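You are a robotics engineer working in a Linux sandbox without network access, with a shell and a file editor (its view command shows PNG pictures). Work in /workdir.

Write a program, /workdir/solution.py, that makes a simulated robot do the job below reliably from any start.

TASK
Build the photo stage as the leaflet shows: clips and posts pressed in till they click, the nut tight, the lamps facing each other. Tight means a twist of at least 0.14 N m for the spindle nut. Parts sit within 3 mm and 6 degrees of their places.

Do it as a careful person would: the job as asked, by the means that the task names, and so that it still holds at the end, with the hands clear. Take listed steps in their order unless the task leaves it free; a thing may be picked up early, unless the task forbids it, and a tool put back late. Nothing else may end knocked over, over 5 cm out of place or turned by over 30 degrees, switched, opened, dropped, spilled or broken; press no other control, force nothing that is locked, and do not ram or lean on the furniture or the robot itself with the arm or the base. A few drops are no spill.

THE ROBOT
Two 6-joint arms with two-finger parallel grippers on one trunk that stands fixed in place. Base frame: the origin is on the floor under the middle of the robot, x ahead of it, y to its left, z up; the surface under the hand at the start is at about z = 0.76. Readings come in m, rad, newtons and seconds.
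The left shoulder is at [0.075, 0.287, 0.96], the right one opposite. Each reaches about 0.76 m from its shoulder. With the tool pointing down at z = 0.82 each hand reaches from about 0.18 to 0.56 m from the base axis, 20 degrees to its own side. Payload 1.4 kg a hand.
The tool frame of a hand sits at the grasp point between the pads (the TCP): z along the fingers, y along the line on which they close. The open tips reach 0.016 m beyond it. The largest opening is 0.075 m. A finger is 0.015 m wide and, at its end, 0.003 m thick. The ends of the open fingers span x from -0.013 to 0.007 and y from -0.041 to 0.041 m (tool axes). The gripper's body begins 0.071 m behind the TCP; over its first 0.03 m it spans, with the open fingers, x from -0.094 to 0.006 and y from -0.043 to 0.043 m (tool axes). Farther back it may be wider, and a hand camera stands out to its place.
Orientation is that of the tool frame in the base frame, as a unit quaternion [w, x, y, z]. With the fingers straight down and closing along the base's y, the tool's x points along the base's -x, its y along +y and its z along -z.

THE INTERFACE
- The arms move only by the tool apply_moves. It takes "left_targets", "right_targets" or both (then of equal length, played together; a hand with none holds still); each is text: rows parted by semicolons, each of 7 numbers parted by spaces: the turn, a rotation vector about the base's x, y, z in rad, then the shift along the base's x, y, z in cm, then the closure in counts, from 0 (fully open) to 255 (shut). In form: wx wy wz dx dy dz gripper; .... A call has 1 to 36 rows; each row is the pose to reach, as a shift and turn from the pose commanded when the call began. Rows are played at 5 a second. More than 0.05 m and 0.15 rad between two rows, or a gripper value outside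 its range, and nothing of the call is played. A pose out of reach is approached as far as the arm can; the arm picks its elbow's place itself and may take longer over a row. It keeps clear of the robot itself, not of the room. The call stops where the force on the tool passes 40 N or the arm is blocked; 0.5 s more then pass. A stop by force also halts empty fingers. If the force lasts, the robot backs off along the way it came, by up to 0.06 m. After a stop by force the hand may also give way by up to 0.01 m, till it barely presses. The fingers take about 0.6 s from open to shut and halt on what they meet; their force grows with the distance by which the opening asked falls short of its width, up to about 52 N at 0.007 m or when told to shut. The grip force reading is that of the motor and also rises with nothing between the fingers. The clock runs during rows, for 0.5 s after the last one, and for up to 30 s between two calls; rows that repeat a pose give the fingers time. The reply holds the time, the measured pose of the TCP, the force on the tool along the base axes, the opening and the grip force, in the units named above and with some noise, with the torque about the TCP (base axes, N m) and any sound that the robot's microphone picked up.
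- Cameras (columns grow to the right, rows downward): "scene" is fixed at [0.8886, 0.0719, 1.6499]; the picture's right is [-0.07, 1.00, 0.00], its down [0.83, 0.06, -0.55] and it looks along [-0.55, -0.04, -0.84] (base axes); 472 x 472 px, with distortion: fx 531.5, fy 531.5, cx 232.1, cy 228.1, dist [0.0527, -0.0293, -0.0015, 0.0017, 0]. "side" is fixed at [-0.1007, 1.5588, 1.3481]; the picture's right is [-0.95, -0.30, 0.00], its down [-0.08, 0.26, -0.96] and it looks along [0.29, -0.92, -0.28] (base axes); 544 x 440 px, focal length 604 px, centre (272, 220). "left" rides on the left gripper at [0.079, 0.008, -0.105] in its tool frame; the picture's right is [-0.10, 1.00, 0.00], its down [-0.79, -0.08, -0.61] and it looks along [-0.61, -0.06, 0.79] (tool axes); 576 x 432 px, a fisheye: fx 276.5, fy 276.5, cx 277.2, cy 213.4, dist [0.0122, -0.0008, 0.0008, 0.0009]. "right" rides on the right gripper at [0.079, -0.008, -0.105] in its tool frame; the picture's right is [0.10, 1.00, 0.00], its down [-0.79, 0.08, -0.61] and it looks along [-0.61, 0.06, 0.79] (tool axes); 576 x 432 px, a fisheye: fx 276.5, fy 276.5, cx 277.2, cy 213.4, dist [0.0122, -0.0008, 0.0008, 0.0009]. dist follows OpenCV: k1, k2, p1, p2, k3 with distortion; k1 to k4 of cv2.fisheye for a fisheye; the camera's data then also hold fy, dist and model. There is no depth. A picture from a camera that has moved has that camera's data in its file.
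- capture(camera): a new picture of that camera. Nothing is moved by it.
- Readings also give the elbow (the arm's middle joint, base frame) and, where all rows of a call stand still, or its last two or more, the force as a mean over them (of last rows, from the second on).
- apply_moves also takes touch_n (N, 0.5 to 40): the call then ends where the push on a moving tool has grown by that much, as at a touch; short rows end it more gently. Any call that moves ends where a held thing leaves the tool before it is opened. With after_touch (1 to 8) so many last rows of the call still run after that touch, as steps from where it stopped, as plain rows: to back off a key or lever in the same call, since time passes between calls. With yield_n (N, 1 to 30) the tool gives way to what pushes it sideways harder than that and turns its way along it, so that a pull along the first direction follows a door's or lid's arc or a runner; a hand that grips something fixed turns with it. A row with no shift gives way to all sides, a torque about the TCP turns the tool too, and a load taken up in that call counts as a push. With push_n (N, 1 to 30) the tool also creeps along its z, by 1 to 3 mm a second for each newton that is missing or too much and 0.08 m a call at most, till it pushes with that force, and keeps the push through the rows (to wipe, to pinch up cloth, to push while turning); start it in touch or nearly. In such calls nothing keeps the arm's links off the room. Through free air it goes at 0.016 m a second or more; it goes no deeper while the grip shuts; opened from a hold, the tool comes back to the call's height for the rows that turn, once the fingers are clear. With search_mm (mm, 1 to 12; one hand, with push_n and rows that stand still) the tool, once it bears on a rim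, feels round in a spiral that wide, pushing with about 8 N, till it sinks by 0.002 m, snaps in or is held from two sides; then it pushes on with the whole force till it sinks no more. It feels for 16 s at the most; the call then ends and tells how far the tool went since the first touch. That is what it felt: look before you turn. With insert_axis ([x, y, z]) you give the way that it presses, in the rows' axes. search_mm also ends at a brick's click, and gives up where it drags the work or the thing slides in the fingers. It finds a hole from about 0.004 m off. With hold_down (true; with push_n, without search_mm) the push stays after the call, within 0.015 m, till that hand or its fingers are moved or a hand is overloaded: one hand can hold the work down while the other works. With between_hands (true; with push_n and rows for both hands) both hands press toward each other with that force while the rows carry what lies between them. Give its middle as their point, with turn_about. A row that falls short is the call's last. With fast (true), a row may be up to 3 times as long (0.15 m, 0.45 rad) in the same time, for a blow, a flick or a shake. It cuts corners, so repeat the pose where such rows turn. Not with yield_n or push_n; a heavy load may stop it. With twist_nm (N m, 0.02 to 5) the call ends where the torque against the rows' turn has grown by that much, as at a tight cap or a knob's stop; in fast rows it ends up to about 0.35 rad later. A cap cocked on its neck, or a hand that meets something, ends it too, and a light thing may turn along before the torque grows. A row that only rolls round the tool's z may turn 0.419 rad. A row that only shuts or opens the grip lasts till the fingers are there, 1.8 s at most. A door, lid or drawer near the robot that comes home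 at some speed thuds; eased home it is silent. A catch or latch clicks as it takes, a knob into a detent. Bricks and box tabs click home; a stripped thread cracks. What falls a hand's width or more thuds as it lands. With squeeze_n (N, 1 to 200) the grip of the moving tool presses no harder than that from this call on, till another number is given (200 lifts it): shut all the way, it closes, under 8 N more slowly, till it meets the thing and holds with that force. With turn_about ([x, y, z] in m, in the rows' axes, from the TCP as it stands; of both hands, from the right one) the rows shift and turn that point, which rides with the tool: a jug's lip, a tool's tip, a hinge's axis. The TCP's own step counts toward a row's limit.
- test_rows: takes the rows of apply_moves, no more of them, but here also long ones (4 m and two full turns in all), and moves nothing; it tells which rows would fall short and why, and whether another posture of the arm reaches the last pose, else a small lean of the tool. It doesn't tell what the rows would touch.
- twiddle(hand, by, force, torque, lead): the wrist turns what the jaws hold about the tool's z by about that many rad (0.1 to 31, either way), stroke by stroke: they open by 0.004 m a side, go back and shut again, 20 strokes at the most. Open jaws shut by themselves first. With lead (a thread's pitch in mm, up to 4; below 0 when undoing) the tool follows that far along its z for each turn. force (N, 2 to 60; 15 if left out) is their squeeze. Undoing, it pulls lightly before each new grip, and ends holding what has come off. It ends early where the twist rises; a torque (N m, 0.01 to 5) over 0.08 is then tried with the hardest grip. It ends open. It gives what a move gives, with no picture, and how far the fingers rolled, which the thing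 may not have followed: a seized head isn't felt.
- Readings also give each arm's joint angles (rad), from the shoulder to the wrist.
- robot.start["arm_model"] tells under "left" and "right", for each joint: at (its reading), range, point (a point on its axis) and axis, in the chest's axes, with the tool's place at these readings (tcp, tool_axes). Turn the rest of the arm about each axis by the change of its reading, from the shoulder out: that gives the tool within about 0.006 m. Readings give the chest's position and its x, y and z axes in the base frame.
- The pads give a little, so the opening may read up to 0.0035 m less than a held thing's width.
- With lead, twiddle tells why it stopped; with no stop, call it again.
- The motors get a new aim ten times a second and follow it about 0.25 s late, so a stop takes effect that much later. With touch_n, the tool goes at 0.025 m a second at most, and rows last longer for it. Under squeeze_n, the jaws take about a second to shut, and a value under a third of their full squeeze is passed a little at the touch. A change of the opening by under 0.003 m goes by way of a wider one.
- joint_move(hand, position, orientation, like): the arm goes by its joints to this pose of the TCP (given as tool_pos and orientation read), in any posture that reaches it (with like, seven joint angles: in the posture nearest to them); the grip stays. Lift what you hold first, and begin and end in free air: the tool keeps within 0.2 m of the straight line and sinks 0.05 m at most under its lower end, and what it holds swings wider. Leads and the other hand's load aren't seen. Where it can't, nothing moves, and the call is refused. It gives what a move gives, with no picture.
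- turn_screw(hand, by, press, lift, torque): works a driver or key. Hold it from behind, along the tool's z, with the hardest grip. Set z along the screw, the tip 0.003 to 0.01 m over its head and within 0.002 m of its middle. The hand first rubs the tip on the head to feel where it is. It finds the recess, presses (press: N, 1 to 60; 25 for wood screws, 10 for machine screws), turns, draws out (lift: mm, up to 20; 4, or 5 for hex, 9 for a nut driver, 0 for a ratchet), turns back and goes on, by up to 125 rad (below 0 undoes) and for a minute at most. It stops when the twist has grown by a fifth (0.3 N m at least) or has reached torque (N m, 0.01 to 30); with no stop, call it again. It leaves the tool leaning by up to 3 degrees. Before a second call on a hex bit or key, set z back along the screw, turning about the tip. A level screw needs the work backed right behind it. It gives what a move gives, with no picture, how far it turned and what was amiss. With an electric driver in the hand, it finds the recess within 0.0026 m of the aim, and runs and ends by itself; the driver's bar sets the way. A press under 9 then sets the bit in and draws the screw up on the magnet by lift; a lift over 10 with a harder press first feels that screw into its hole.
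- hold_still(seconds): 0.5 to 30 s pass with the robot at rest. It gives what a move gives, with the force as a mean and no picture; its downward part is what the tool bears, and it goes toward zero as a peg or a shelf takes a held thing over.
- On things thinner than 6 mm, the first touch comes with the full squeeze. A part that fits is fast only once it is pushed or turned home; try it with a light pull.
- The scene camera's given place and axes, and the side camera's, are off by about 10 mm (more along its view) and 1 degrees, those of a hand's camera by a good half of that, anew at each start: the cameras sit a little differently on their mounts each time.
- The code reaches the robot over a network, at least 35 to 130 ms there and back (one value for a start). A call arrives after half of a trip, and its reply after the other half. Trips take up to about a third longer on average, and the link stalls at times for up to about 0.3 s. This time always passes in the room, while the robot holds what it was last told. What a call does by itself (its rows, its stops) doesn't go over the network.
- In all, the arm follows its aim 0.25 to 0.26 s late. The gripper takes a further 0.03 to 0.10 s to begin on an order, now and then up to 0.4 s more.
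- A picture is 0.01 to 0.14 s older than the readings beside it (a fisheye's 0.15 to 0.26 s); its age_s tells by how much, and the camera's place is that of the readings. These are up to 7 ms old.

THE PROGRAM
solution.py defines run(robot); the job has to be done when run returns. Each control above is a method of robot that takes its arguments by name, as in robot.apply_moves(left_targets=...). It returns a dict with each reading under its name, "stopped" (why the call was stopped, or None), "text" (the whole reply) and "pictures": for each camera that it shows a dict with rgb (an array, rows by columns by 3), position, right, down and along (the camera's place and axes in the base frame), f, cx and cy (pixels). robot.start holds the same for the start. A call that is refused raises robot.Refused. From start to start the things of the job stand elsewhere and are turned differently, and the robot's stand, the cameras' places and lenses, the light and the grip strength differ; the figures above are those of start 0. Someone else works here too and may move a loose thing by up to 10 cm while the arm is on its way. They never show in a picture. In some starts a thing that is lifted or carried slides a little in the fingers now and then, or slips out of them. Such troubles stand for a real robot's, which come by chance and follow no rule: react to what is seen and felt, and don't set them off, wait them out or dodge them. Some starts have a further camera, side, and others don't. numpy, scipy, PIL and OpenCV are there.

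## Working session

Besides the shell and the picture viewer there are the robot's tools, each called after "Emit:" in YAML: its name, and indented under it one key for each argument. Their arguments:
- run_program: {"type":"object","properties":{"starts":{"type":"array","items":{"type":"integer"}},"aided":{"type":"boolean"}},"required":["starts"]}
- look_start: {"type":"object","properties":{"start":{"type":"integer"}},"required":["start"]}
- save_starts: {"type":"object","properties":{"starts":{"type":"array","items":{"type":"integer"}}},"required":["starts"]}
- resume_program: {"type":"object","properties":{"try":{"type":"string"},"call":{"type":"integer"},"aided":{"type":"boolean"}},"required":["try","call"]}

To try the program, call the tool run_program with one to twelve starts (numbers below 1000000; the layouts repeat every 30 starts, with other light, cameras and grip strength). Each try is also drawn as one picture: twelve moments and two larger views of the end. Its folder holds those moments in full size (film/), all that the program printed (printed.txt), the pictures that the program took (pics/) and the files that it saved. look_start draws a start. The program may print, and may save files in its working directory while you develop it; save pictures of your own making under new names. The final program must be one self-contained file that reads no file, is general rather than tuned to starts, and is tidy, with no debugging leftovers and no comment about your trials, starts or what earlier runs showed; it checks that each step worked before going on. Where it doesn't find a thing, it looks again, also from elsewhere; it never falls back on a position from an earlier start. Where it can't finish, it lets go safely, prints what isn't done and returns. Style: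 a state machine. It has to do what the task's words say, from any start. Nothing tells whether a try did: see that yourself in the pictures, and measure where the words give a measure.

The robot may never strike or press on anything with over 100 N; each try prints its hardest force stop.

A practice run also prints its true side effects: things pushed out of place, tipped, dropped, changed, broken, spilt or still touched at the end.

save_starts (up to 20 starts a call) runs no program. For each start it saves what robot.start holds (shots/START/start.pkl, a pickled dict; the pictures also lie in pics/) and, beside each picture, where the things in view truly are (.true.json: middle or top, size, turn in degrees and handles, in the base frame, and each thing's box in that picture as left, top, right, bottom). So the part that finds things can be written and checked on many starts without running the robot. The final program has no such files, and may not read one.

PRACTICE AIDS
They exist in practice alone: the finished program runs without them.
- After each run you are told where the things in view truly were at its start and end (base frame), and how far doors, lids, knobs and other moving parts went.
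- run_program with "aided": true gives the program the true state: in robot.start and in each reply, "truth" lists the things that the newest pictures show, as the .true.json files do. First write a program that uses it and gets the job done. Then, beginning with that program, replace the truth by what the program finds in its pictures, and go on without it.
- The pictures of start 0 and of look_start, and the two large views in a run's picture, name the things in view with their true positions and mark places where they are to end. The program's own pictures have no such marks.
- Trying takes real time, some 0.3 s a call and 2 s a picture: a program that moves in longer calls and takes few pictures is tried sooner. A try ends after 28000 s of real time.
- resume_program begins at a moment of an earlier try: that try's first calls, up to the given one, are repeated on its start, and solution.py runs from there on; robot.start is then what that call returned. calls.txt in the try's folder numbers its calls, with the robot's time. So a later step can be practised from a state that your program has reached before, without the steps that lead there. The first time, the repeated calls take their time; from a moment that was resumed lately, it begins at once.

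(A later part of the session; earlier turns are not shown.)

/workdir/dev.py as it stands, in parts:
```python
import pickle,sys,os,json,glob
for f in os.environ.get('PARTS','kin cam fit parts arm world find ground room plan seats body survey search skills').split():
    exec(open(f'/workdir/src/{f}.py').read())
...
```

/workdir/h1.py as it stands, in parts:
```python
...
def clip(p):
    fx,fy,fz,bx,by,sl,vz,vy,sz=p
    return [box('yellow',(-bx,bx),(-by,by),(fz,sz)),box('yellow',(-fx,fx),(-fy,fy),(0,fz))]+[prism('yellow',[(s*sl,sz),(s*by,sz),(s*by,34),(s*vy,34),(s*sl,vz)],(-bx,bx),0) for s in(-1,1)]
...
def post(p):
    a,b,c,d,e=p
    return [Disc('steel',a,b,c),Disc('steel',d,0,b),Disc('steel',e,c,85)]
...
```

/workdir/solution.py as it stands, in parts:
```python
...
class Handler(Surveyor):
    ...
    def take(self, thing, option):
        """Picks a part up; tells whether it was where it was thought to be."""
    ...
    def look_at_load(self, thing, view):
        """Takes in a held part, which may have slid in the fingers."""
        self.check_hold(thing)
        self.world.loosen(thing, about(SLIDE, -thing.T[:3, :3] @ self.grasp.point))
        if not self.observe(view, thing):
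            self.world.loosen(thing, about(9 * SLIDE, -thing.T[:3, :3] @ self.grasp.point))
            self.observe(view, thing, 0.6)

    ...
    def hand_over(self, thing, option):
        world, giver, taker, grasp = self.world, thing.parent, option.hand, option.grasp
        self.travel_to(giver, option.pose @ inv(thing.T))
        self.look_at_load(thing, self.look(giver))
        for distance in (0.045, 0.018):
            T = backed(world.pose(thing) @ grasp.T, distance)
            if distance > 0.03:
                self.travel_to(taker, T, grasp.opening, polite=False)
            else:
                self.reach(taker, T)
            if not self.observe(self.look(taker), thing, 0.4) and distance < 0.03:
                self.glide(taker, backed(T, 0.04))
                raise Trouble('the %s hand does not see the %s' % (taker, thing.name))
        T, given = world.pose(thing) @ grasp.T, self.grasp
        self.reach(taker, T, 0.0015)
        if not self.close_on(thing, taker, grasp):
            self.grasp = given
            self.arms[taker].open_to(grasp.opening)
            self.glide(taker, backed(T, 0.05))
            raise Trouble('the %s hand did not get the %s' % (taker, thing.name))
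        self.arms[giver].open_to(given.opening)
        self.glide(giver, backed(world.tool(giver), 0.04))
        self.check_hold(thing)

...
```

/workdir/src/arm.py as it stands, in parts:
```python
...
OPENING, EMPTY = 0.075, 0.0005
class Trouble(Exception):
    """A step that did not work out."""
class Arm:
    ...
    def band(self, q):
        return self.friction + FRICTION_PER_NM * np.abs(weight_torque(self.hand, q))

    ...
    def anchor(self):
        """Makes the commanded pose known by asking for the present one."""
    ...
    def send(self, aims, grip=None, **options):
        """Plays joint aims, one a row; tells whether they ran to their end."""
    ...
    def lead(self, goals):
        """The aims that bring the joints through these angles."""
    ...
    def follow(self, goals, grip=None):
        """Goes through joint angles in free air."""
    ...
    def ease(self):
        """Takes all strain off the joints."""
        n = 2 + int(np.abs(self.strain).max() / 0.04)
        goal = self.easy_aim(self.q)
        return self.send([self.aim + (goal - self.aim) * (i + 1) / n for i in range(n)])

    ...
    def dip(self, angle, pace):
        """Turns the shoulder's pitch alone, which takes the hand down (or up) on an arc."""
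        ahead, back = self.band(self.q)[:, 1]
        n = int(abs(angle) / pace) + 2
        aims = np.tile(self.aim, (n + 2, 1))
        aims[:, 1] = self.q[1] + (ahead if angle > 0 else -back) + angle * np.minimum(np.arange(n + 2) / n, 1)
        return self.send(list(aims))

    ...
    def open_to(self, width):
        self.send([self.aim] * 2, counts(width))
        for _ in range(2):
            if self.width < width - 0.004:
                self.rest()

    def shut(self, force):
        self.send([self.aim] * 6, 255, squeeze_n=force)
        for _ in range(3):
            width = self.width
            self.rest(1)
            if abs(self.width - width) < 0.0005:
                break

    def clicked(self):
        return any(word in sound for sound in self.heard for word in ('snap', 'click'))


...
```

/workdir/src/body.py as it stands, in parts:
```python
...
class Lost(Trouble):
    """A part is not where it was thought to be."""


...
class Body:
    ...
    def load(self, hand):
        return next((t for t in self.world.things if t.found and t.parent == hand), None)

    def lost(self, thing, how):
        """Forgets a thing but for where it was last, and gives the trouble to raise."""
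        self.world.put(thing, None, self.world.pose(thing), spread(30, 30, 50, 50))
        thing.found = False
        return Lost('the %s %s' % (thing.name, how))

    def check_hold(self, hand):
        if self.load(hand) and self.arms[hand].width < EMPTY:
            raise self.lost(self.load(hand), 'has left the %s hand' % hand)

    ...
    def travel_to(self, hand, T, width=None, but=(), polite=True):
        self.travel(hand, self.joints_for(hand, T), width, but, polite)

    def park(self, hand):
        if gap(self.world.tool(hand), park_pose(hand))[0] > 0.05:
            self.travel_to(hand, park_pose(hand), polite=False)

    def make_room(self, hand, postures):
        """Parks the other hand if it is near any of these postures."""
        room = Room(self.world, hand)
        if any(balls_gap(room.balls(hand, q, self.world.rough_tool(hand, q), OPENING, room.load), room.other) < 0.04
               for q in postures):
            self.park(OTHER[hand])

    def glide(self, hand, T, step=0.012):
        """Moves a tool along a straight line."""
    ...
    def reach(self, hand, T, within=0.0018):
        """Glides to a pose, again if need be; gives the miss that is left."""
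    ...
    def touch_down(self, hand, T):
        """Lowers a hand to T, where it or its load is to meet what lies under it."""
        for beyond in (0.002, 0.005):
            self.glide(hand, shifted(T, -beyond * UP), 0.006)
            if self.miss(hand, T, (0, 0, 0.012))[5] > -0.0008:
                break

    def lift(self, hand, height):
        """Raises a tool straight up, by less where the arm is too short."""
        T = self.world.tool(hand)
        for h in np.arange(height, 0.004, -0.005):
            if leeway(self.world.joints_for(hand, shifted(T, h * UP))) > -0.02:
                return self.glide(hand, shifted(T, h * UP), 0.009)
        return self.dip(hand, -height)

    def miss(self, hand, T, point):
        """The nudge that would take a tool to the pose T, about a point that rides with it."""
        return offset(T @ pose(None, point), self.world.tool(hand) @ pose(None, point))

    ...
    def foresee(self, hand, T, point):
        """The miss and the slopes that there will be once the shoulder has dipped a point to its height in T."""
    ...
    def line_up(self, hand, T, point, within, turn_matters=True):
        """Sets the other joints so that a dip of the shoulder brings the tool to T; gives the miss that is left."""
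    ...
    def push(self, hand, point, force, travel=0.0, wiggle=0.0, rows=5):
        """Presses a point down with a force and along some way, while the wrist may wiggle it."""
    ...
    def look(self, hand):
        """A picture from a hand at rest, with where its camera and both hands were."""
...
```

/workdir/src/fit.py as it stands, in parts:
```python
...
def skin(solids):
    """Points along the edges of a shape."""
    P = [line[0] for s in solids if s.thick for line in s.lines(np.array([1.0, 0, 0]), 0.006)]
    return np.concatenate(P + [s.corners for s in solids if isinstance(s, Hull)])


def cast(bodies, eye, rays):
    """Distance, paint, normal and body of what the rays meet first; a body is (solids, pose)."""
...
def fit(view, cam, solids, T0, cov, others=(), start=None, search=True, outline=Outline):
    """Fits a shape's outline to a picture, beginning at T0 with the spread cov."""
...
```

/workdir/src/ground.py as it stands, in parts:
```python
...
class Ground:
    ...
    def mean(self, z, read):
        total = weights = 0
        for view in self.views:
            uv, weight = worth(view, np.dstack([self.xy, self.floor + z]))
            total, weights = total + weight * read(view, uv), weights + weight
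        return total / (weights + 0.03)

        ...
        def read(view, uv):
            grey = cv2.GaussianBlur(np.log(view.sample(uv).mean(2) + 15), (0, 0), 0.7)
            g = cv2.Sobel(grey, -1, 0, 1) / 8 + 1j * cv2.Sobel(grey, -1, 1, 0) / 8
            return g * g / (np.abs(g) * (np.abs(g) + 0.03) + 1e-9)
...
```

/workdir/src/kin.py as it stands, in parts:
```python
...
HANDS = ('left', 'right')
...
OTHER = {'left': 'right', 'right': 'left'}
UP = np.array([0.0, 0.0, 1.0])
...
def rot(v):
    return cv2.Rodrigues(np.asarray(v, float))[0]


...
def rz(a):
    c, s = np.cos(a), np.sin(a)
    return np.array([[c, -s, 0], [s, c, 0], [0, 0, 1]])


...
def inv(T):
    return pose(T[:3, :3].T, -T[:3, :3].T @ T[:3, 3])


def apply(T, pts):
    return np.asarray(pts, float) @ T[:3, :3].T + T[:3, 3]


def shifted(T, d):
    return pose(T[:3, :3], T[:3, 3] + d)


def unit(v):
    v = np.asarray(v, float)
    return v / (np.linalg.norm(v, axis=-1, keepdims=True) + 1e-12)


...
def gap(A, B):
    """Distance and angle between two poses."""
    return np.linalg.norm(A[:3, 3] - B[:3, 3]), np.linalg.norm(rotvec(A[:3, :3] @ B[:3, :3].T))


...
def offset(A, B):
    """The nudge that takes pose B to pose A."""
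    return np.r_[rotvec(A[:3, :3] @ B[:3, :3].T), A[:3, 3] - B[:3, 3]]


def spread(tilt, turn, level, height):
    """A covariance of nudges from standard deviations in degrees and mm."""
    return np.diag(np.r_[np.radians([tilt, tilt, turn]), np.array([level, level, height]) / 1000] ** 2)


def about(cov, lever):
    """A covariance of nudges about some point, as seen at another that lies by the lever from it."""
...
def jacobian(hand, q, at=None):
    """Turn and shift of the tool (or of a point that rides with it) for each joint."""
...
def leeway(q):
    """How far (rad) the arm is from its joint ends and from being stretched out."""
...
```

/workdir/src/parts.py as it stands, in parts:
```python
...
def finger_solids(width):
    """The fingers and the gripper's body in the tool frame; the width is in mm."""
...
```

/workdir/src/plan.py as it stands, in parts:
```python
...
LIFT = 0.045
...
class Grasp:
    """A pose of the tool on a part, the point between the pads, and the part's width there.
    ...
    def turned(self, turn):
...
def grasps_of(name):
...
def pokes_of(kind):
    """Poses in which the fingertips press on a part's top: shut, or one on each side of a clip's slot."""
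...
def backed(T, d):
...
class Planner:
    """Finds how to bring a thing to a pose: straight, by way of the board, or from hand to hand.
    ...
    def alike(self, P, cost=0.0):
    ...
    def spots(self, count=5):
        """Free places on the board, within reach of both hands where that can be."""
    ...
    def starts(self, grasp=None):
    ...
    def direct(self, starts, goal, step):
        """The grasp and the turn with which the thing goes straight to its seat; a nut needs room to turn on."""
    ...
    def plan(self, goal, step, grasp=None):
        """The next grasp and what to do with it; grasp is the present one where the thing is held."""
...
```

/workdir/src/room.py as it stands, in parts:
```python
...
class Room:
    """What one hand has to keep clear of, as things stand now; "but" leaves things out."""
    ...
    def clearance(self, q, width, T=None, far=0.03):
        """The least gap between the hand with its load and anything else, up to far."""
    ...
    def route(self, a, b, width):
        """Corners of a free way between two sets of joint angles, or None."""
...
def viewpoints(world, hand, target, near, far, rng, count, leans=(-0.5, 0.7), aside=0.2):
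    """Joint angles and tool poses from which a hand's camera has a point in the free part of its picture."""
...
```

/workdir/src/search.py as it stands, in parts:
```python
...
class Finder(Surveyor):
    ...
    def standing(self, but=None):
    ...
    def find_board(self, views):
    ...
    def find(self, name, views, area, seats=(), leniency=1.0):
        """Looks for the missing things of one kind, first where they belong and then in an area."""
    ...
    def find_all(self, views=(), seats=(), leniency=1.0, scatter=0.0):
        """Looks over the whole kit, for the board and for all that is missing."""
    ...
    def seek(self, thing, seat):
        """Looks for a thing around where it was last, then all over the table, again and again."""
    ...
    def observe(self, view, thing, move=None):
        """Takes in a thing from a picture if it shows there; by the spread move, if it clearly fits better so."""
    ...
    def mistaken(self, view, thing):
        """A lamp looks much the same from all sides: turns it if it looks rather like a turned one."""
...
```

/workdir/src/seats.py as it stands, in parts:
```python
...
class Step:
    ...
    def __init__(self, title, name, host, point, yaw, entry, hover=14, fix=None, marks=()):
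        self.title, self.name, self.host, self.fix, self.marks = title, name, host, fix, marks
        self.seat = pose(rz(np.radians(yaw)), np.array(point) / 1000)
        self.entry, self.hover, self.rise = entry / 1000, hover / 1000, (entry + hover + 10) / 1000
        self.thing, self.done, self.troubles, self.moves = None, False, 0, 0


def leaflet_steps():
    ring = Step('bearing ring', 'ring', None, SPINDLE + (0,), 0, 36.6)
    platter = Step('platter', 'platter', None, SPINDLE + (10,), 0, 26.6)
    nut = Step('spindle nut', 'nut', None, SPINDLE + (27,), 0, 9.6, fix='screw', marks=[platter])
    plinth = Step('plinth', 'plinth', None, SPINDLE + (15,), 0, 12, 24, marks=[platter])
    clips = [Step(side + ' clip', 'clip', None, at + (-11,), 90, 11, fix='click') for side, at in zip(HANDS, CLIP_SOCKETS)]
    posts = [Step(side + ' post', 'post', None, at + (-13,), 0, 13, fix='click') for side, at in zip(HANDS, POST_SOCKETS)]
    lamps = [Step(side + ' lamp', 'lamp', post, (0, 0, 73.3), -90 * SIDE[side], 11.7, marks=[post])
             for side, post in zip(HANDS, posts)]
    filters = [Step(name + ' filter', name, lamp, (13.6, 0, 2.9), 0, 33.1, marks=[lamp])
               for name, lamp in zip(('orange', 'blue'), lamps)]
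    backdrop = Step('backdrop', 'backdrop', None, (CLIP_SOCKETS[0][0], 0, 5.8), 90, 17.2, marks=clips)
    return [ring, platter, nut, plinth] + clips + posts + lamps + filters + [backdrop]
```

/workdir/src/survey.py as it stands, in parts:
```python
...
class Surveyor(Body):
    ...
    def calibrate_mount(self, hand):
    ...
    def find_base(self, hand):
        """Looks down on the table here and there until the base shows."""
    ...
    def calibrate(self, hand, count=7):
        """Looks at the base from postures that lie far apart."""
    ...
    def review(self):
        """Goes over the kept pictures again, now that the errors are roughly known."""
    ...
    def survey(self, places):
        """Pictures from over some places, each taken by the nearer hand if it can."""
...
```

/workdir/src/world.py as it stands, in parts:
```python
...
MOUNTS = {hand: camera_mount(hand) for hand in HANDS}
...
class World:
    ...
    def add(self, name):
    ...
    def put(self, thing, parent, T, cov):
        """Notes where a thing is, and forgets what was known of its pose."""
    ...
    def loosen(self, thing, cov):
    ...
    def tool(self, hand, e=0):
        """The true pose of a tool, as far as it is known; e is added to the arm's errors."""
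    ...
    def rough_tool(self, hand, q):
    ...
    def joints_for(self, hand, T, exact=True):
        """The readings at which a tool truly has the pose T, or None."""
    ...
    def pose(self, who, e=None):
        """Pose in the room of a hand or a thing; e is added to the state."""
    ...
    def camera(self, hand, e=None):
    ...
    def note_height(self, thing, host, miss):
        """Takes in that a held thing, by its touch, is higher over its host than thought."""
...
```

```bash
cd /workdir; cat > src/skills.py <<'E'


# ---------------------------------------------------------------- handling parts

GRIP_FORCE = 40
SLIDE = np.diag(np.r_[np.radians([0.7, 4, 0.7]), 0.003, 0.0003, 0.003] ** 2)


def nearest_turn(kind, P, wanted):
    """The pose that looks the same as P and is nearest to a wanted one."""
    if not kind.round:
        return min((P @ turn for turn in kind.turns), key=lambda T: gap(T, wanted)[1])
    M = (inv(P) @ wanted)[:3, :3]
    return P @ pose(rz(np.arctan2(M[1, 0] - M[0, 1], M[0, 0] + M[1, 1])))


class Handler(Finder):
    """Takes parts, passes them on and puts them down."""

    def __init__(self, robot):
        super().__init__(robot)
        self.grasp = None

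    def present_grasp(self, thing):
        return Grasp(inv(thing.T), self.grasp.point, self.grasp.width, flat=self.grasp.flat, rough=self.grasp.rough)

    def close_on(self, thing, hand, grasp):
        """Shuts the fingers, which square the part up and centre it; if they have it, notes it as held."""
        world, arm = self.world, self.arms[hand]
        T = inv(world.tool(hand)) @ world.pose(thing)
        arm.shut(GRIP_FORCE / 2 if grasp.rough else GRIP_FORCE)
        if not max(0.5 * grasp.width if grasp.rough else grasp.width - 0.005, EMPTY) < arm.width < grasp.width + 0.004:
            return False
        R = rot(np.cross(T[:3, :3] @ grasp.T[:3, 1], [0, 1, 0])) @ T[:3, :3]
        cov = np.diag(np.r_[np.radians([1, 2, 1]), 0.0012, 0.0004, 0.0012] ** 2)
        world.put(thing, hand, pose(R, apply(T, grasp.point) * [1, 0, 1] - R @ grasp.point), about(cov, -R @ grasp.point))
        self.grasp = grasp
        return True

    def inspect(self, view, thing):
        """Takes in a thing from a close picture before it is grasped."""
        if thing.parent is None:
            self.world.loosen(thing, spread(0.4, 2, 1.5, 0.4))
        if thing.name == 'lamp' and thing.parent is None:
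            self.mistaken(view, thing)
        if not self.observe(view, thing, spread(2, 7, 5, 1)):
            raise self.lost(thing, 'is not where it was')

    def grip(self, thing, option):
        """Goes over a part, looks, and closes on it; gives False where the look calls for another grasp."""
        world, hand, arm = self.world, option.hand, self.arms[option.hand]
        grasp = option.grasp.turned(inv(world.pose(thing)) @ option.pose)
        before = world.pose(thing)
        self.make_room(hand, [self.joints_for(hand, before @ grasp.T)])
        self.travel_to(hand, shifted(before @ grasp.T, LIFT * UP), OPENING)
        self.inspect(self.look(hand), thing)
        grasp = grasp.turned(inv(world.pose(thing)) @ nearest_turn(thing.kind, world.pose(thing), before))
        T = world.pose(thing) @ grasp.T
        far, turn = gap(T, option.pose @ option.grasp.T)
        if far > 0.007 or turn > 0.12:
            return False
        arm.open_to(grasp.opening)
        there = self.reach(hand, shifted(T, 0.006 * UP) if grasp.flat else T) < 0.005
        if there and grasp.flat:
            self.touch_down(hand, T)
        if not (there and self.close_on(thing, hand, grasp)):
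            arm.open_to(grasp.opening)
            world.loosen(thing, spread(2, 5, 3, 1))
            raise Trouble('the %s hand did not get the %s' % (hand, thing.name))
        return True

    def look_at_load(self, view, thing):
        """Takes in a held part, which may have slid in the fingers."""
        slide = about(SLIDE, -thing.T[:3, :3] @ self.grasp.point)
        self.world.loosen(thing, slide / 16)
        return self.observe(view, thing, 4 * slide)

    def let_go(self, thing, parent, T, cov):
        hand = thing.parent
        self.arms[hand].ease()
        self.arms[hand].open_to(self.grasp.opening)
        self.world.put(thing, parent, T, cov)
        self.lift(hand, LIFT)

    def put_down(self, thing, P):
        """Sets a held part down; a roughly held one has turned in the fingers, and has to be looked for anew."""
        world, hand = self.world, thing.parent
        self.make_room(hand, [self.joints_for(hand, P @ inv(thing.T))])
        self.travel_to(hand, shifted(P, 0.025 * UP) @ inv(thing.T))
        if not self.grasp.rough:
            self.look_at_load(self.look(hand), thing)
        self.reach(hand, shifted(P, 0.007 * UP) @ inv(thing.T), 0.003)
        self.touch_down(hand, P @ inv(thing.T))
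        self.let_go(thing, None, pose(P[:3, :3], np.r_[world.pose(thing)[:2, 3], P[2, 3]]), spread(0.5, 3, 2, 0.5))
        thing.found = not self.grasp.rough

    def set_aside(self, thing):
        """Puts a held part down just as it is held, on a free place if one is in reach."""
        world, hand, P = self.world, thing.parent, self.world.pose(thing)
        foot = np.r_[apply(P, thing.kind.middle)[:2], apply(P, thing.kind.skin)[:, 2].min()]
        for spot in Planner(world, thing, self.board).spots():
            if leeway(world.joints_for(hand, shifted(P, spot - foot) @ inv(thing.T))) > 0.03:
                return self.put_down(thing, shifted(P, spot - foot))
        for _ in range(12):
            height = world.tool(hand)[2, 3]
            self.push(hand, (0, 0, 0), 2, 0.012)
            if world.tool(hand)[2, 3] > height - 0.004:
                break
        self.let_go(thing, None, world.pose(thing), spread(10, 10, 10, 10))

    def hand_over(self, thing, option):
        world, giver, taker, grasp = self.world, thing.parent, option.hand, option.grasp
        self.travel_to(giver, option.pose @ inv(thing.T))
        self.look_at_load(self.look(giver), thing)
        self.travel_to(taker, backed(world.pose(thing) @ grasp.T, 0.045), grasp.opening, polite=False)
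        seen = self.look_at_load(self.look(taker), thing)
        self.reach(taker, backed(world.pose(thing) @ grasp.T, 0.036))
        seen |= self.look_at_load(self.look(taker), thing)
        T, given = world.pose(thing) @ grasp.T, self.grasp
        if not (seen and self.reach(taker, T, 0.0015) < 0.004 and self.close_on(thing, taker, grasp)):
            self.arms[taker].open_to(grasp.opening)
            self.glide(taker, backed(T, 0.05))
            raise Trouble('the %s hand did not get the %s' % (taker, thing.name))
        self.arms[giver].open_to(given.opening)
        self.glide(giver, backed(world.tool(giver), 0.04))
        self.check_hold(taker)
E
cat > src/fitter.py <<'E'


# ---------------------------------------------------------------- fitting parts into their seats

# how far aside (mm) a part is set down at each try, and before which tries it is looked at
PECKS = ((0, 0), (0, 0), (1.5, 0), (-1.5, 0), (0, 1.5), (0, -1.5), (0, 0), (2, 2), (-2, -2), (2, -2), (-2, 2))
LOOKS = (0, 1, 6)


class Fitter(Handler):
    """Brings held parts into their seats, and looks how they sit."""

    def host(self, step):
        return step.host.thing if step.host else self.base

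    def goal(self, step):
        return self.world.pose(self.host(step)) @ step.seat

    def height(self, step):
        """How far a part is above its seat."""
        return (inv(self.goal(step)) @ self.world.pose(step.thing))[2, 3]

    def tool_at(self, step, height):
        """The pose of the tool at which the held part is at some height over its seat."""
        return shifted(self.world.pose(self.host(step)) @ step.turned, height * UP) @ inv(step.thing.T)

    def hover_pose(self, step):
        """The pose from which a dip of the shoulder brings the held part to the mouth of its seat."""
        hand = step.thing.parent
        q = self.joints_for(hand, self.tool_at(step, step.entry))
        up = q + np.eye(6)[1] * step.hover / jacobian(hand, q)[5, 1]
        return self.world.rough_tool(hand, up) @ inv(self.world.rough_tool(hand, q)) @ self.tool_at(step, step.entry)

    def sight_stage(self, view, step):
        seen = self.observe(view, self.base, spread(0.05, 3, 4, 0.2))
        for mark in step.marks:
            self.observe(view, mark.thing, spread(0.3, 8, 0.2, 0.3) if mark.name == 'lamp' else None)
        return seen

    def sight(self, step, hands):
        """Looks at a held part and its seat; where the base doesn't show, it is looked for."""
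        thing, seen = step.thing, False
        for hand in hands:
            view = self.look(hand)
            if thing.name == 'lamp' and hand == thing.parent and self.mistaken(view, thing):
                raise Trouble('the lamp is held the other way round')
            self.look_at_load(view, thing)
            seen |= self.sight_stage(view, step)
        if not seen and len(hands) > 1:
            self.world.loosen(self.base, spread(0, 15, 50, 0))
            self.lift(thing.parent, 0.06)
            self.find_base(OTHER[thing.parent])
            raise Trouble('the base was not where it had been')

    def watch(self, hand, step):
        """Brings a camera to see a held part and its seat from another side than the holder's camera does."""
        world, holder, thing = self.world, OTHER[hand], step.thing
        point = self.goal(step)[:3, 3] + step.entry * UP
        room, own = Room(world, hand), unit(world.camera(holder)[:3, 3] - point)
        marks = np.concatenate([apply(world.pose(thing), thing.kind.skin[::len(thing.kind.skin) // 20 + 1]),
                                point + self.chance.normal(0, 0.004, (12, 3)) * [1, 1, 0]])
        hiding = [(finger_solids(round(self.arms[holder].width * 1000)), world.tool(holder))] + self.standing()
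        views = []
        for q, T in viewpoints(world, hand, point + 0.01 * UP, 0.14, 0.4, self.chance, 1500, (-0.3, 1.1), 0.5):
            eye, over = (T @ MOUNTS[hand])[:3, 3], np.abs(apply(inv(self.board.T), T[:3, 3])[:2]) < (0.17, 0.32)
            way, far = unit(eye - point), np.linalg.norm(eye - point)
            if T[2, 3] > (0.84 if over.all() else 0.92):
                views.append((6 * far + abs(way @ own) + way[2] + 0.1 * np.abs(q - self.arms[hand].q).sum(), q, eye))
        best = None
        for cost, q, eye in sorted(views, key=lambda view: view[0])[:400]:
            if best and cost > best[0]:
                break
            if room.clearance(q, OPENING, far=0.035) > 0.03:
                rays, far = unit(marks - eye), np.linalg.norm(marks - eye, axis=1)
                along = np.clip(rays @ (room.other[:, :3] - eye).T, 0, far[:, None])
                aside = np.linalg.norm(eye + along[..., None] * rays[:, None] - room.other[:, :3], axis=-1)
                cost += 3 * np.mean((cast(hiding, eye, rays)[0] < far - 0.012) | (aside < room.other[:, 3]).any(1))
                best = (cost, q) if not best or cost < best[0] else best
        if best is None or room.route(self.arms[hand].q, best[1], OPENING) is None:
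            return False
        self.travel(hand, best[1], OPENING, polite=False)
        return True

    def check_room(self, step):
        """Makes sure that the hand, as it now holds the part, can bring it all the way home."""
        hand = step.thing.parent
        room = Room(self.world, hand, [step.thing], False)
        for height in (step.entry, 0.0025):
            T = self.tool_at(step, height)
            if room.clearance(self.joints_for(hand, T), self.grasp.width, T) < -0.001:
                raise Trouble('the %s has slid too far in the fingers' % step.title)

    def insert(self, step):
        """Lines a held part up with its seat by two cameras, and tries until it has gone in."""
        world, thing = self.world, step.thing
        hand, arm = thing.parent, self.arms[thing.parent]
        world.loosen(self.base, spread(0, 0.2, 0.4, 0))
        self.make_room(hand, [self.joints_for(hand, T) for T in (self.hover_pose(step), self.tool_at(step, 0))])
        self.travel_to(hand, shifted(self.hover_pose(step), 0.008 * UP))
        arm.ease()
        self.sight(step, [hand])
        self.glide(hand, self.hover_pose(step))
        hands = [hand] + [OTHER[hand]] * self.watch(OTHER[hand], step)
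        for attempt, aside in enumerate(PECKS):
            if attempt in LOOKS:
                self.aim_at(step, (0, 0), 0.001)
                self.sight(step, hands)
                self.check_room(step)
            if self.aim_at(step, aside, 0.0004) > 0.003:
                continue
            arm.heard = []
            self.dip(hand, self.height(step) - step.entry + 0.005, thing.T[:3, 3])
            if self.start_thread(step) if step.fix == 'screw' else self.enter(step) and self.slide_home(step):
                return
            if abs(self.height(step) - step.entry) < 0.004 and step.fix != 'screw':
                world.note_height(thing, self.host(step), step.entry - 0.0003 - self.height(step))
            arm.ease()
            if self.height(step) < step.entry - 0.004:
                self.lift(hand, step.entry + 0.002 - self.height(step))
            self.dip(hand, self.height(step) - step.entry - step.hover, thing.T[:3, 3])
        raise Trouble('the %s does not go into its seat' % step.title)

    def aim_at(self, step, aside, within):
        thing = step.thing
        hand, point = thing.parent, thing.T[:3, 3]
        T = shifted(self.tool_at(step, step.entry), np.r_[aside, 0] / 1000)
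        e = self.foresee(hand, T, point)[0]
        astray = abs(self.height(step) - step.entry - step.hover - 0.003) > 0.01
        if astray or np.linalg.norm(e[3:]) > 0.005 or np.linalg.norm(e[:3]) > 0.06:
            self.glide(hand, self.hover_pose(step))
        return self.line_up(hand, T, point, within, not thing.kind.round)

    def enter(self, step):
        """Wiggles a part that has met the rim; tells whether it is past it."""
        for force, wiggle in ((2, 1.5), (4, 3)):
            if self.height(step) > step.entry - 0.0045:
                self.push(step.thing.parent, step.thing.T[:3, 3], force, 0.003, wiggle, 12)
        return self.height(step) < step.entry - 0.0045

    def slide_home(self, step):
        """Pushes a part on till it stops; gives False where it has gone past its seat, or stuck at the mouth."""
        hand, point = step.thing.parent, step.thing.T[:3, 3]
        stuck, height = 0, self.height(step)
        while stuck < 4 and not (step.fix == 'click' and self.arms[hand].clicked()):
            self.push(hand, point, (2, 4, 7, 10)[stuck], np.clip(height + 0.002, 0.002, 0.012), min(1.5 * stuck, 2.5),
                      12 if stuck else 6)
            moved, height = height - self.height(step), self.height(step)
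            if height < -0.005:
                return False
            if moved < 0.0015:
                if height < 0.002 and step.fix != 'click':
                    break
                stuck += 1
        return height < step.entry - 0.007 or self.arms[hand].clicked()

    def release(self, step):
        self.let_go(step.thing, self.host(step), step.turned, spread(0.8, 2.5, 0.3, 1.5))

    def press_top(self, step):
        """Presses on a part's top with the fingertips, harder and harder; tells whether it has clicked."""
        world, thing = self.world, step.thing
        planner = Planner(world, thing, self.board)
        options = planner.options(planner.alike(world.pose(thing)), 0.03, pokes_of(thing.kind))
        if not options:
            return False
        hand, poke = options[0].hand, options[0].grasp.turned(inv(world.pose(thing)) @ options[0].pose)
        arm, tip = self.arms[hand], apply(inv(poke.T), poke.point)
        self.make_room(hand, [self.joints_for(hand, options[0].pose @ options[0].grasp.T)])
        self.travel_to(hand, shifted(world.pose(thing) @ poke.T, 0.025 * UP), 0.04)
        view = self.look(hand)
        self.sight_stage(view, step)
        self.observe(view, thing)
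        arm.open_to(poke.width)
        self.reach(hand, shifted(world.pose(thing) @ poke.T, 0.008 * UP), 0.001)
        arm.heard = []
        for force, travel in ((3, 0.008), (8, 0.002), (13, 0.002), (18, 0.002)):
            if not arm.clicked() and self.miss(hand, world.pose(thing) @ poke.T, tip)[5] < 0.006:
                self.push(hand, tip, force, travel, 0.0, 6)
        arm.ease()
        self.lift(hand, 0.03)
        return arm.clicked()

    def turn_straight(self, step):
        """Turns a lamp on its post."""
        thing = step.thing
        planner = Planner(self.world, thing, self.board, step.troubles)
        options = planner.starts()
        if not options:
            raise Trouble('the %s is out of reach' % step.title)
        if self.grip(thing, options[0]):
            self.reach(thing.parent, self.tool_at(step, 0), 0.001)
            self.release(step)

    def examine(self, step, views):
        """Takes in a seated part from pictures; tells whether any showed it."""
        seen = False
        for view in views:
            self.sight_stage(view, step)
            seen |= self.observe(view, step.thing, spread(2, 8, 3 if step.name == 'backdrop' else 0.5, 6))
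        return seen

    def fault(self, step):
        """What is amiss with a seated part: 'place', 'turn' or None."""
        e = offset(self.world.pose(step.thing), nearest_turn(step.thing.kind, self.goal(step), self.world.pose(step.thing)))
        if e[5] > 0.0027 or np.linalg.norm(e[3:5]) > 0.0023 or np.linalg.norm(e[:2]) > 0.08:
            return 'place'
        return 'turn' if step.name == 'lamp' and abs(e[2]) > 0.05 else None


# ---------------------------------------------------------------- the nut

NOTCH = 0.05
# how far (rad) the wrist's roll is held back beyond its friction: 0.001 stands for 0.01 N m
SNUG, ENOUGH, TIGHT = 0.021, 0.023, 0.031
FREE_RUN, LONGEST_RUN = 28, 70


class NutFitter(Fitter):
    """Starts the nut on its thread, runs it down stroke by stroke, and tightens it."""

    def __init__(self, robot):
        super().__init__(robot)
        self.run_down = 0.0

    def arcs(self, hand, P, G, width, yaws):
        """The runs of yaws, clockwise, through which a hand can turn the nut at P with the grasp G."""
        room = Room(self.world, hand, [t for t in self.world.things if t.name in ('nut', 'platter')], False)

        def free(yaw):
            T = P @ pose(rz(yaw)) @ G
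            q = self.world.joints_for(hand, T, False)
            return leeway(q) > 0.07 and room.clearance(q, width, T, 0.01) > 0.008

        return [list(run) for ok, run in itertools.groupby(yaws, free) if ok]

    def circle(self, hand, P, G, yaws, sink=0.0):
        return [self.joints_for(hand, shifted(P, -sink * i / len(yaws) * UP) @ pose(rz(yaw)) @ G) for i, yaw in enumerate(yaws)]

    def start_thread(self, step):
        """Turns the nut, which lies on the spindle, and tries with a light pull whether the thread has caught."""
        world, nut = self.world, step.thing
        hand, arm, G = nut.parent, self.arms[nut.parent], inv(nut.T)
        self.push(hand, nut.T[:3, 3], 3, 0.002, 1.2, 9)
        arm.ease()
        P = world.pose(nut)
        arcs = self.arcs(hand, P, G, self.grasp.width, np.arange(0, -2.05, -0.1))
        if abs(self.height(step) - step.entry) > 0.006 or not arcs or arcs[0][0] < 0:
            return False
        goals = self.circle(hand, P, G, arcs[0], 0.0015)
        self.make_room(hand, goals)
        arm.send(arm.lead(goals))
        arm.ease()
        height = self.height(step)
        self.dip(hand, -0.009, nut.T[:3, 3])
        self.run_down = -arcs[0][-1]
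        return self.height(step) < height + 0.005

    def best_stroke(self, step):
        """The hand, the grasp and the yaws of the longest stroke."""
        strokes = []
        for hand, grasp in itertools.product(HANDS, grasps_of('nut')):
            if -0.1 < grasp.T[0, 2] < 0.5:
                G = shifted(grasp.T, 0.003 * UP)
                strokes += [(hand, G, arc) for arc in self.arcs(hand, self.goal(step), G, 0.046, np.arange(6.3, -6.3, -0.1))]
        if not strokes:
            raise Trouble('the spindle is out of reach')
        hand, G, arc = max(strokes, key=lambda stroke: min(len(stroke[2]), 40) - 25 * stroke[1][0, 2] ** 2)
        return hand, G, np.arange(arc[0], max(arc[-1], arc[0] - 4.2), -NOTCH)

    def held_back(self, arm):
        return arm.q[5] - arm.aim[5] - arm.band(arm.q)[1, 5]

    def stroke(self, hand, P, G, yaws):
        """Grips the nut and turns it till the arc ends or the twist has risen; gives the turn and the last twist."""
        arm, careful = self.arms[hand], self.run_down > FREE_RUN - 3
        self.reach(hand, P @ pose(rz(yaws[0])) @ G)
        arm.shut(40 if careful else 30)
        if not 0.02 < arm.width < 0.03:
            raise Trouble('the fingers did not get the nut')
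        goals, k, twist = self.circle(hand, P, G, yaws, 0.0005), 0, 0.0
        while k < len(goals) - 1 and twist < SNUG:
            k, last = min(k + (3 if self.run_down + k * NOTCH > FREE_RUN else 12), len(goals) - 1), k
            aims = arm.lead(goals[k:last:-2][::-1])
            arm.send(aims + aims[-1:])
            twist = self.held_back(arm)
        if twist >= SNUG:
            rate = (goals[k] - goals[k - 1]) / NOTCH
            for _ in range(8):
                if twist < TIGHT:
                    arm.send([arm.aim + rate * 0.025 * s for s in (0.5, 1, 1)])
                    twist = self.held_back(arm)
        arm.ease()
        arm.open_to(0.046)
        self.run_down += k * NOTCH
        return k * NOTCH, twist

    def tighten(self, step):
        """Turns the nut until two grips in a row find it tight; gives the hand that did it."""
        world, arm_of = self.world, self.arms
        hand, G, yaws = self.best_stroke(step)
        arm, tight = arm_of[hand], 0
        self.park(OTHER[hand])
        self.travel_to(hand, shifted(self.goal(step), 0.03 * UP) @ pose(rz(yaws[0])) @ G, 0.046)
        for count in range(40):
            if count % 4 == 0 or tight:
                world.loosen(self.base, spread(0, 2 if tight else 0.3, 1.0, 0))
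                self.sight_stage(self.look(hand), step)
            turn, twist = self.stroke(hand, self.goal(step), G, yaws)
            tight = (twist >= ENOUGH) * (1 + tight * (turn < 0.5))
            if tight == 2 or self.run_down > LONGEST_RUN:
                break
            back = yaws[min(int(turn / NOTCH), len(yaws) - 1)::-1][::-1][::2][::-1]
            arm.follow(self.circle(hand, shifted(self.goal(step), 0.008 * UP), G, back))
        self.lift(hand, LIFT)
        world.loosen(self.base, spread(0, 3, 2, 0))
        if tight < 2:
            raise Trouble('the nut does not get tight')
        return hand
E
cat > src/job.py <<'E'


# ---------------------------------------------------------------- the state machine

MOST_TROUBLES, MOST_MOVES = 8, 40


class Job(NutFitter):
    """Each state does one piece of the work and gives the next state; after a trouble the work goes on at "again"."""

    def __init__(self, robot):
        super().__init__(robot)
        self.steps = leaflet_steps()
        self.things = [self.world.add(step.name) for step in self.steps]
        self.step, self.plan, self.hand, self.again = None, None, None, self.calibrating
        self.uncalibrated, self.troubles, self.checks = list(HANDS), 0, 0

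    def run(self):
        state = self.starting
        while state:
            try:
                state = state()
            except (Trouble, self.robot.Refused) as trouble:
                state = self.troubled(state, trouble)
        undone = [step.title for step in self.steps if not step.done]
        print('not done: ' + ', '.join(undone) if undone else 'the photo stage is built')

    def troubled(self, state, trouble):
        print('%s: %s' % (self.step.title if self.step else 'looking round', trouble))
        counter = self.step or self
        counter.troubles += 1
        if state == self.leaving:
            return None
        if state == self.giving_up:
            return self.leaving
        return self.giving_up if counter.troubles > MOST_TROUBLES else self.retreating

    def starting(self):
        for arm in self.arms.values():
            arm.anchor()
        for hand in HANDS:
            self.calibrate_mount(hand)
        return self.calibrating

    def calibrating(self):
        while self.uncalibrated:
            self.calibrate(self.uncalibrated[0])
            self.uncalibrated.pop(0)
        self.review()
        return self.surveying

    def surveying(self):
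        self.again = self.surveying
        views = [view for view, _ in self.shots]
        self.find_board(views)
        self.find_all(views, scatter=0.02 * self.troubles)
        if not all(thing.found for thing in self.things):
            self.find_all(views, leniency=0.9, scatter=0.06)
        self.shots = []
        return self.choosing

    def choosing(self):
        self.step = next((step for step in self.steps if not step.done), None)
        if self.step is None:
            return self.checking
        if self.step.thing is None:
            twins = [step for step in self.steps if step.name == self.step.name]
            things = [thing for thing in self.things if thing.name == self.step.name]
            if len(twins) > 1:
                things = min(things, things[::-1], key=lambda order: sum(map(self.bother, twins, order)))
            for step, thing in zip(twins, things):
                step.thing = thing
        return self.planning

    def bother(self, step, thing):
        """What it would cost to bring one of two like parts to a seat."""
        planner = Planner(self.world, thing, self.board)
        found = thing.found and planner.direct(planner.starts(), self.goal(step), step)
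        return found[0].cost + found[1].cost if found else 20

    def planning(self):
        step, thing, self.again = self.step, self.step.thing, self.planning
        step.moves += 1
        if step.moves > MOST_MOVES:
            return self.giving_up
        if not thing.found:
            return self.seeking
        held = thing.parent in HANDS
        self.plan = Planner(self.world, thing, self.board, step.troubles).plan(
            self.goal(step), step, self.present_grasp(thing) if held else None)
        if not held:
            return self.taking
        return {'seat': self.seating, 'board': self.setting_down, 'air': self.handing_over}[self.plan.way]

    def seeking(self):
        self.seek(self.step.thing, self.goal(self.step))
        far, _ = gap(self.world.pose(self.step.thing), self.goal(self.step))
        if far > 0.003 or self.step.fix == 'screw':
            return self.planning
        self.step.turned = nearest_turn(self.step.thing.kind, self.step.seat,
                                        inv(self.world.pose(self.host(self.step))) @ self.world.pose(self.step.thing))
        self.world.put(self.step.thing, self.host(self.step), self.step.turned, spread(0.8, 10, 0.3, 1.5))
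        return self.pressing if self.step.fix == 'click' else self.verifying

    def taking(self):
        if self.grip(self.step.thing, self.plan.take):
            self.lift(self.plan.take.hand, LIFT)
        return self.planning

    def setting_down(self):
        self.put_down(self.step.thing, self.plan.then.pose)
        return self.planning

    def handing_over(self):
        self.hand_over(self.step.thing, self.plan.then)
        return self.planning

    def seating(self):
        step, self.hand = self.step, self.step.thing.parent
        step.turned = inv(self.world.pose(self.host(step))) @ self.plan.then.pose
        self.insert(step)
        self.again = {'screw': self.tightening, 'click': self.pressing, None: self.verifying}[step.fix]
        if step.fix == 'click' and self.arms[self.hand].clicked():
            self.again = self.finishing
        self.release(step)
        return self.again

    def tightening(self):
        step = self.step
        self.hand = self.tighten(step)
        self.world.put(step.thing, self.base, step.seat, spread(0.5, 1, 0.3, 3))
        if self.examine(step, [self.look(self.hand)]) and self.fault(step) and self.run_down < FREE_RUN + 6:
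            raise Trouble('the nut binds before it is down')
        return self.finishing

    def pressing(self):
        step, self.again = self.step, self.pressing
        if self.press_top(step):
            return self.finishing
        if step.troubles == 0:
            raise Trouble('no click was heard')
        return self.verifying

    def verifying(self):
        step, self.again = self.step, self.verifying
        thing, hands = step.thing, [self.hand] if self.hand else []
        if not self.examine(step, map(self.look, hands)) or self.fault(step):
            self.world.loosen(thing, spread(0.5, 1, 0.2, 1))
            place = self.world.pose(thing)[:3, 3]
            if not self.examine(step, self.survey(place + self.chance.uniform(-0.07, 0.07, (2, 3)) * [1, 1, 0])):
                self.again = self.planning
                raise self.lost(thing, 'is not in its seat')
        return {None: self.finishing, 'turn': self.turning, 'place': self.planning}[self.fault(step)]

    def turning(self):
        self.step.moves += 1
        if self.step.moves > MOST_MOVES:
            return self.giving_up
        self.turn_straight(self.step)
        return self.verifying

    def finishing(self):
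        """Notes a part as seated; only a lamp's turn and the backdrop's place stay as they were seen."""
        step = self.step
        if step.name not in ('lamp', 'backdrop'):
            self.world.put(step.thing, self.host(step), step.turned, spread(0.4, 0.5, 0.2, 0.3))
        step.done = True
        if step.host and step.host.name == 'lamp' and self.fault(step.host):
            step.host.done, self.step = False, step.host
            return self.turning
        return self.choosing

    def checking(self):
        """A last look at the parts that sit loosely; one that is amiss is done again."""
        self.again, self.checks = self.checking, self.checks + 1
        if self.checks > 3:
            return self.leaving
        views = self.survey(apply(self.base.T, [(-0.06, 0.08, 0), (-0.06, -0.08, 0)]))
        for step in self.steps:
            if step.name in ('plinth', 'lamp', 'orange', 'blue', 'backdrop'):
                self.world.loosen(step.thing, spread(0.3, 1.0 * (step.name == 'lamp'), 0.2, 0.5))
                if not self.examine(step, views) or self.fault(step):
                    step.done, self.step, self.hand = False, step, None
                    return self.verifying
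        return self.leaving

    def retreating(self):
        """Takes the hands off what they may touch."""
        for hand, arm in self.arms.items():
            if arm.grip and not self.load(hand):
                arm.open_to(min(OPENING, arm.width + 0.012))
            if self.world.tool(hand)[2, 3] < 0.92 and Room(self.world, hand).clearance(arm.q, arm.width) < 0.025:
                self.lift(hand, LIFT)
        return self.again

    def giving_up(self):
        for hand in HANDS:
            if self.load(hand):
                self.set_aside(self.load(hand))
        self.retreating()
        return self.leaving

    def leaving(self):
        for hand in HANDS:
            self.park(hand)
        return None


def run(robot):
    Job(robot).run()
E
python - <<'E'
def sub(f,a,b):
    s=open(f).read(); assert s.count(a)==1,(f,a,s.count(a)); open(f,'w').write(s.replace(a,b))
sub('/workdir/src/seats.py',"        self.seat = pose(","        self.seat = self.turned = pose(")
sub('/workdir/src/fitter.py',"""        world, arm_of = self.world, self.arms
        hand, G, yaws = self.best_stroke(step)
        arm, tight = arm_of[hand], 0
""","""        hand, G, yaws = self.best_stroke(step)
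        world, arm, tight = self.world, self.arms[hand], 0
""")
sub('/workdir/src/fitter.py',"""            back = yaws[min(int(turn / NOTCH), len(yaws) - 1)::-1][::-1][::2][::-1]
""","""            back = yaws[:round(turn / NOTCH) + 1:2][::-1]
""")
E
cat > build.sh <<'E'
#!/bin/bash
cd /workdir/src; cat kin.py cam.py fit.py parts.py arm.py world.py find.py ground.py room.py plan.py seats.py body.py survey.py search.py skills.py fitter.py job.py $(for f in "$@"; do echo $f.py; done) > ../solution.py; cd ..; python -c "import solution"
E
sed -i "s/survey search skills'/survey search skills fitter job'/" dev.py; ./build.sh; wc -l solution.py
```

```text
2816 solution.py
```

```bash
cd /workdir && ls && wc -l src/*.py && cat build.sh && ls runs
```

```text
build.sh
crop.py
dev.py
fake.py
g1.pkl
g1.py
g10.py
g11.py
g2.py
g3.py
g4.py
g5.py
g6.pkl
g6.py
g7.py
g8.pkl
g8.py
g9.py
h1.py
h2.py
h3.py
k1.py
lg.py
log.pkl
m2.py
mkres.py
mont.py
ov.py
p1.py
p2.py
pd.py
pics
plot.py
q1.py
q2.py
runs
sh.py
shots
sl.py
solution.py
src
src_bak1
src_old
start0
t1.py
t2.py
t3.py
tt.py
v
   166 src/arm.py
   202 src/body.py
    69 src/cam.py
    47 src/e1.py
    49 src/e2.py
   103 src/e3.py
    31 src/e4.py
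    81 src/e5.py
    71 src/e6.py
    59 src/find.py
   316 src/fit.py
   317 src/fitter.py
   157 src/ground.py
   210 src/job.py
   198 src/kin.py
   127 src/parts.py
   286 src/plan.py
    38 src/rec.py
   118 src/room.py
   161 src/search.py
    28 src/seats.py
   126 src/skills.py
    10 src/state.py
   106 src/survey.py
   170 src/world.py
  3246 total
#!/bin/bash
cd /workdir/src; cat kin.py cam.py fit.py parts.py arm.py world.py find.py ground.py room.py plan.py seats.py body.py survey.py search.py skills.py fitter.py job.py $(for f in "$@"; do echo $f.py; done) > ../solution.py; cd ..; python -c "import solution"
002_start1
004_start0
005_start0
006_start2
006_start3
006_start7
006_start9
007_start2
007_start28
007_start7
007_start9
008_start2
008_start7
009_start14
009_start19
009_start2
009_start21
009_start28
009_start7
010_start7
```

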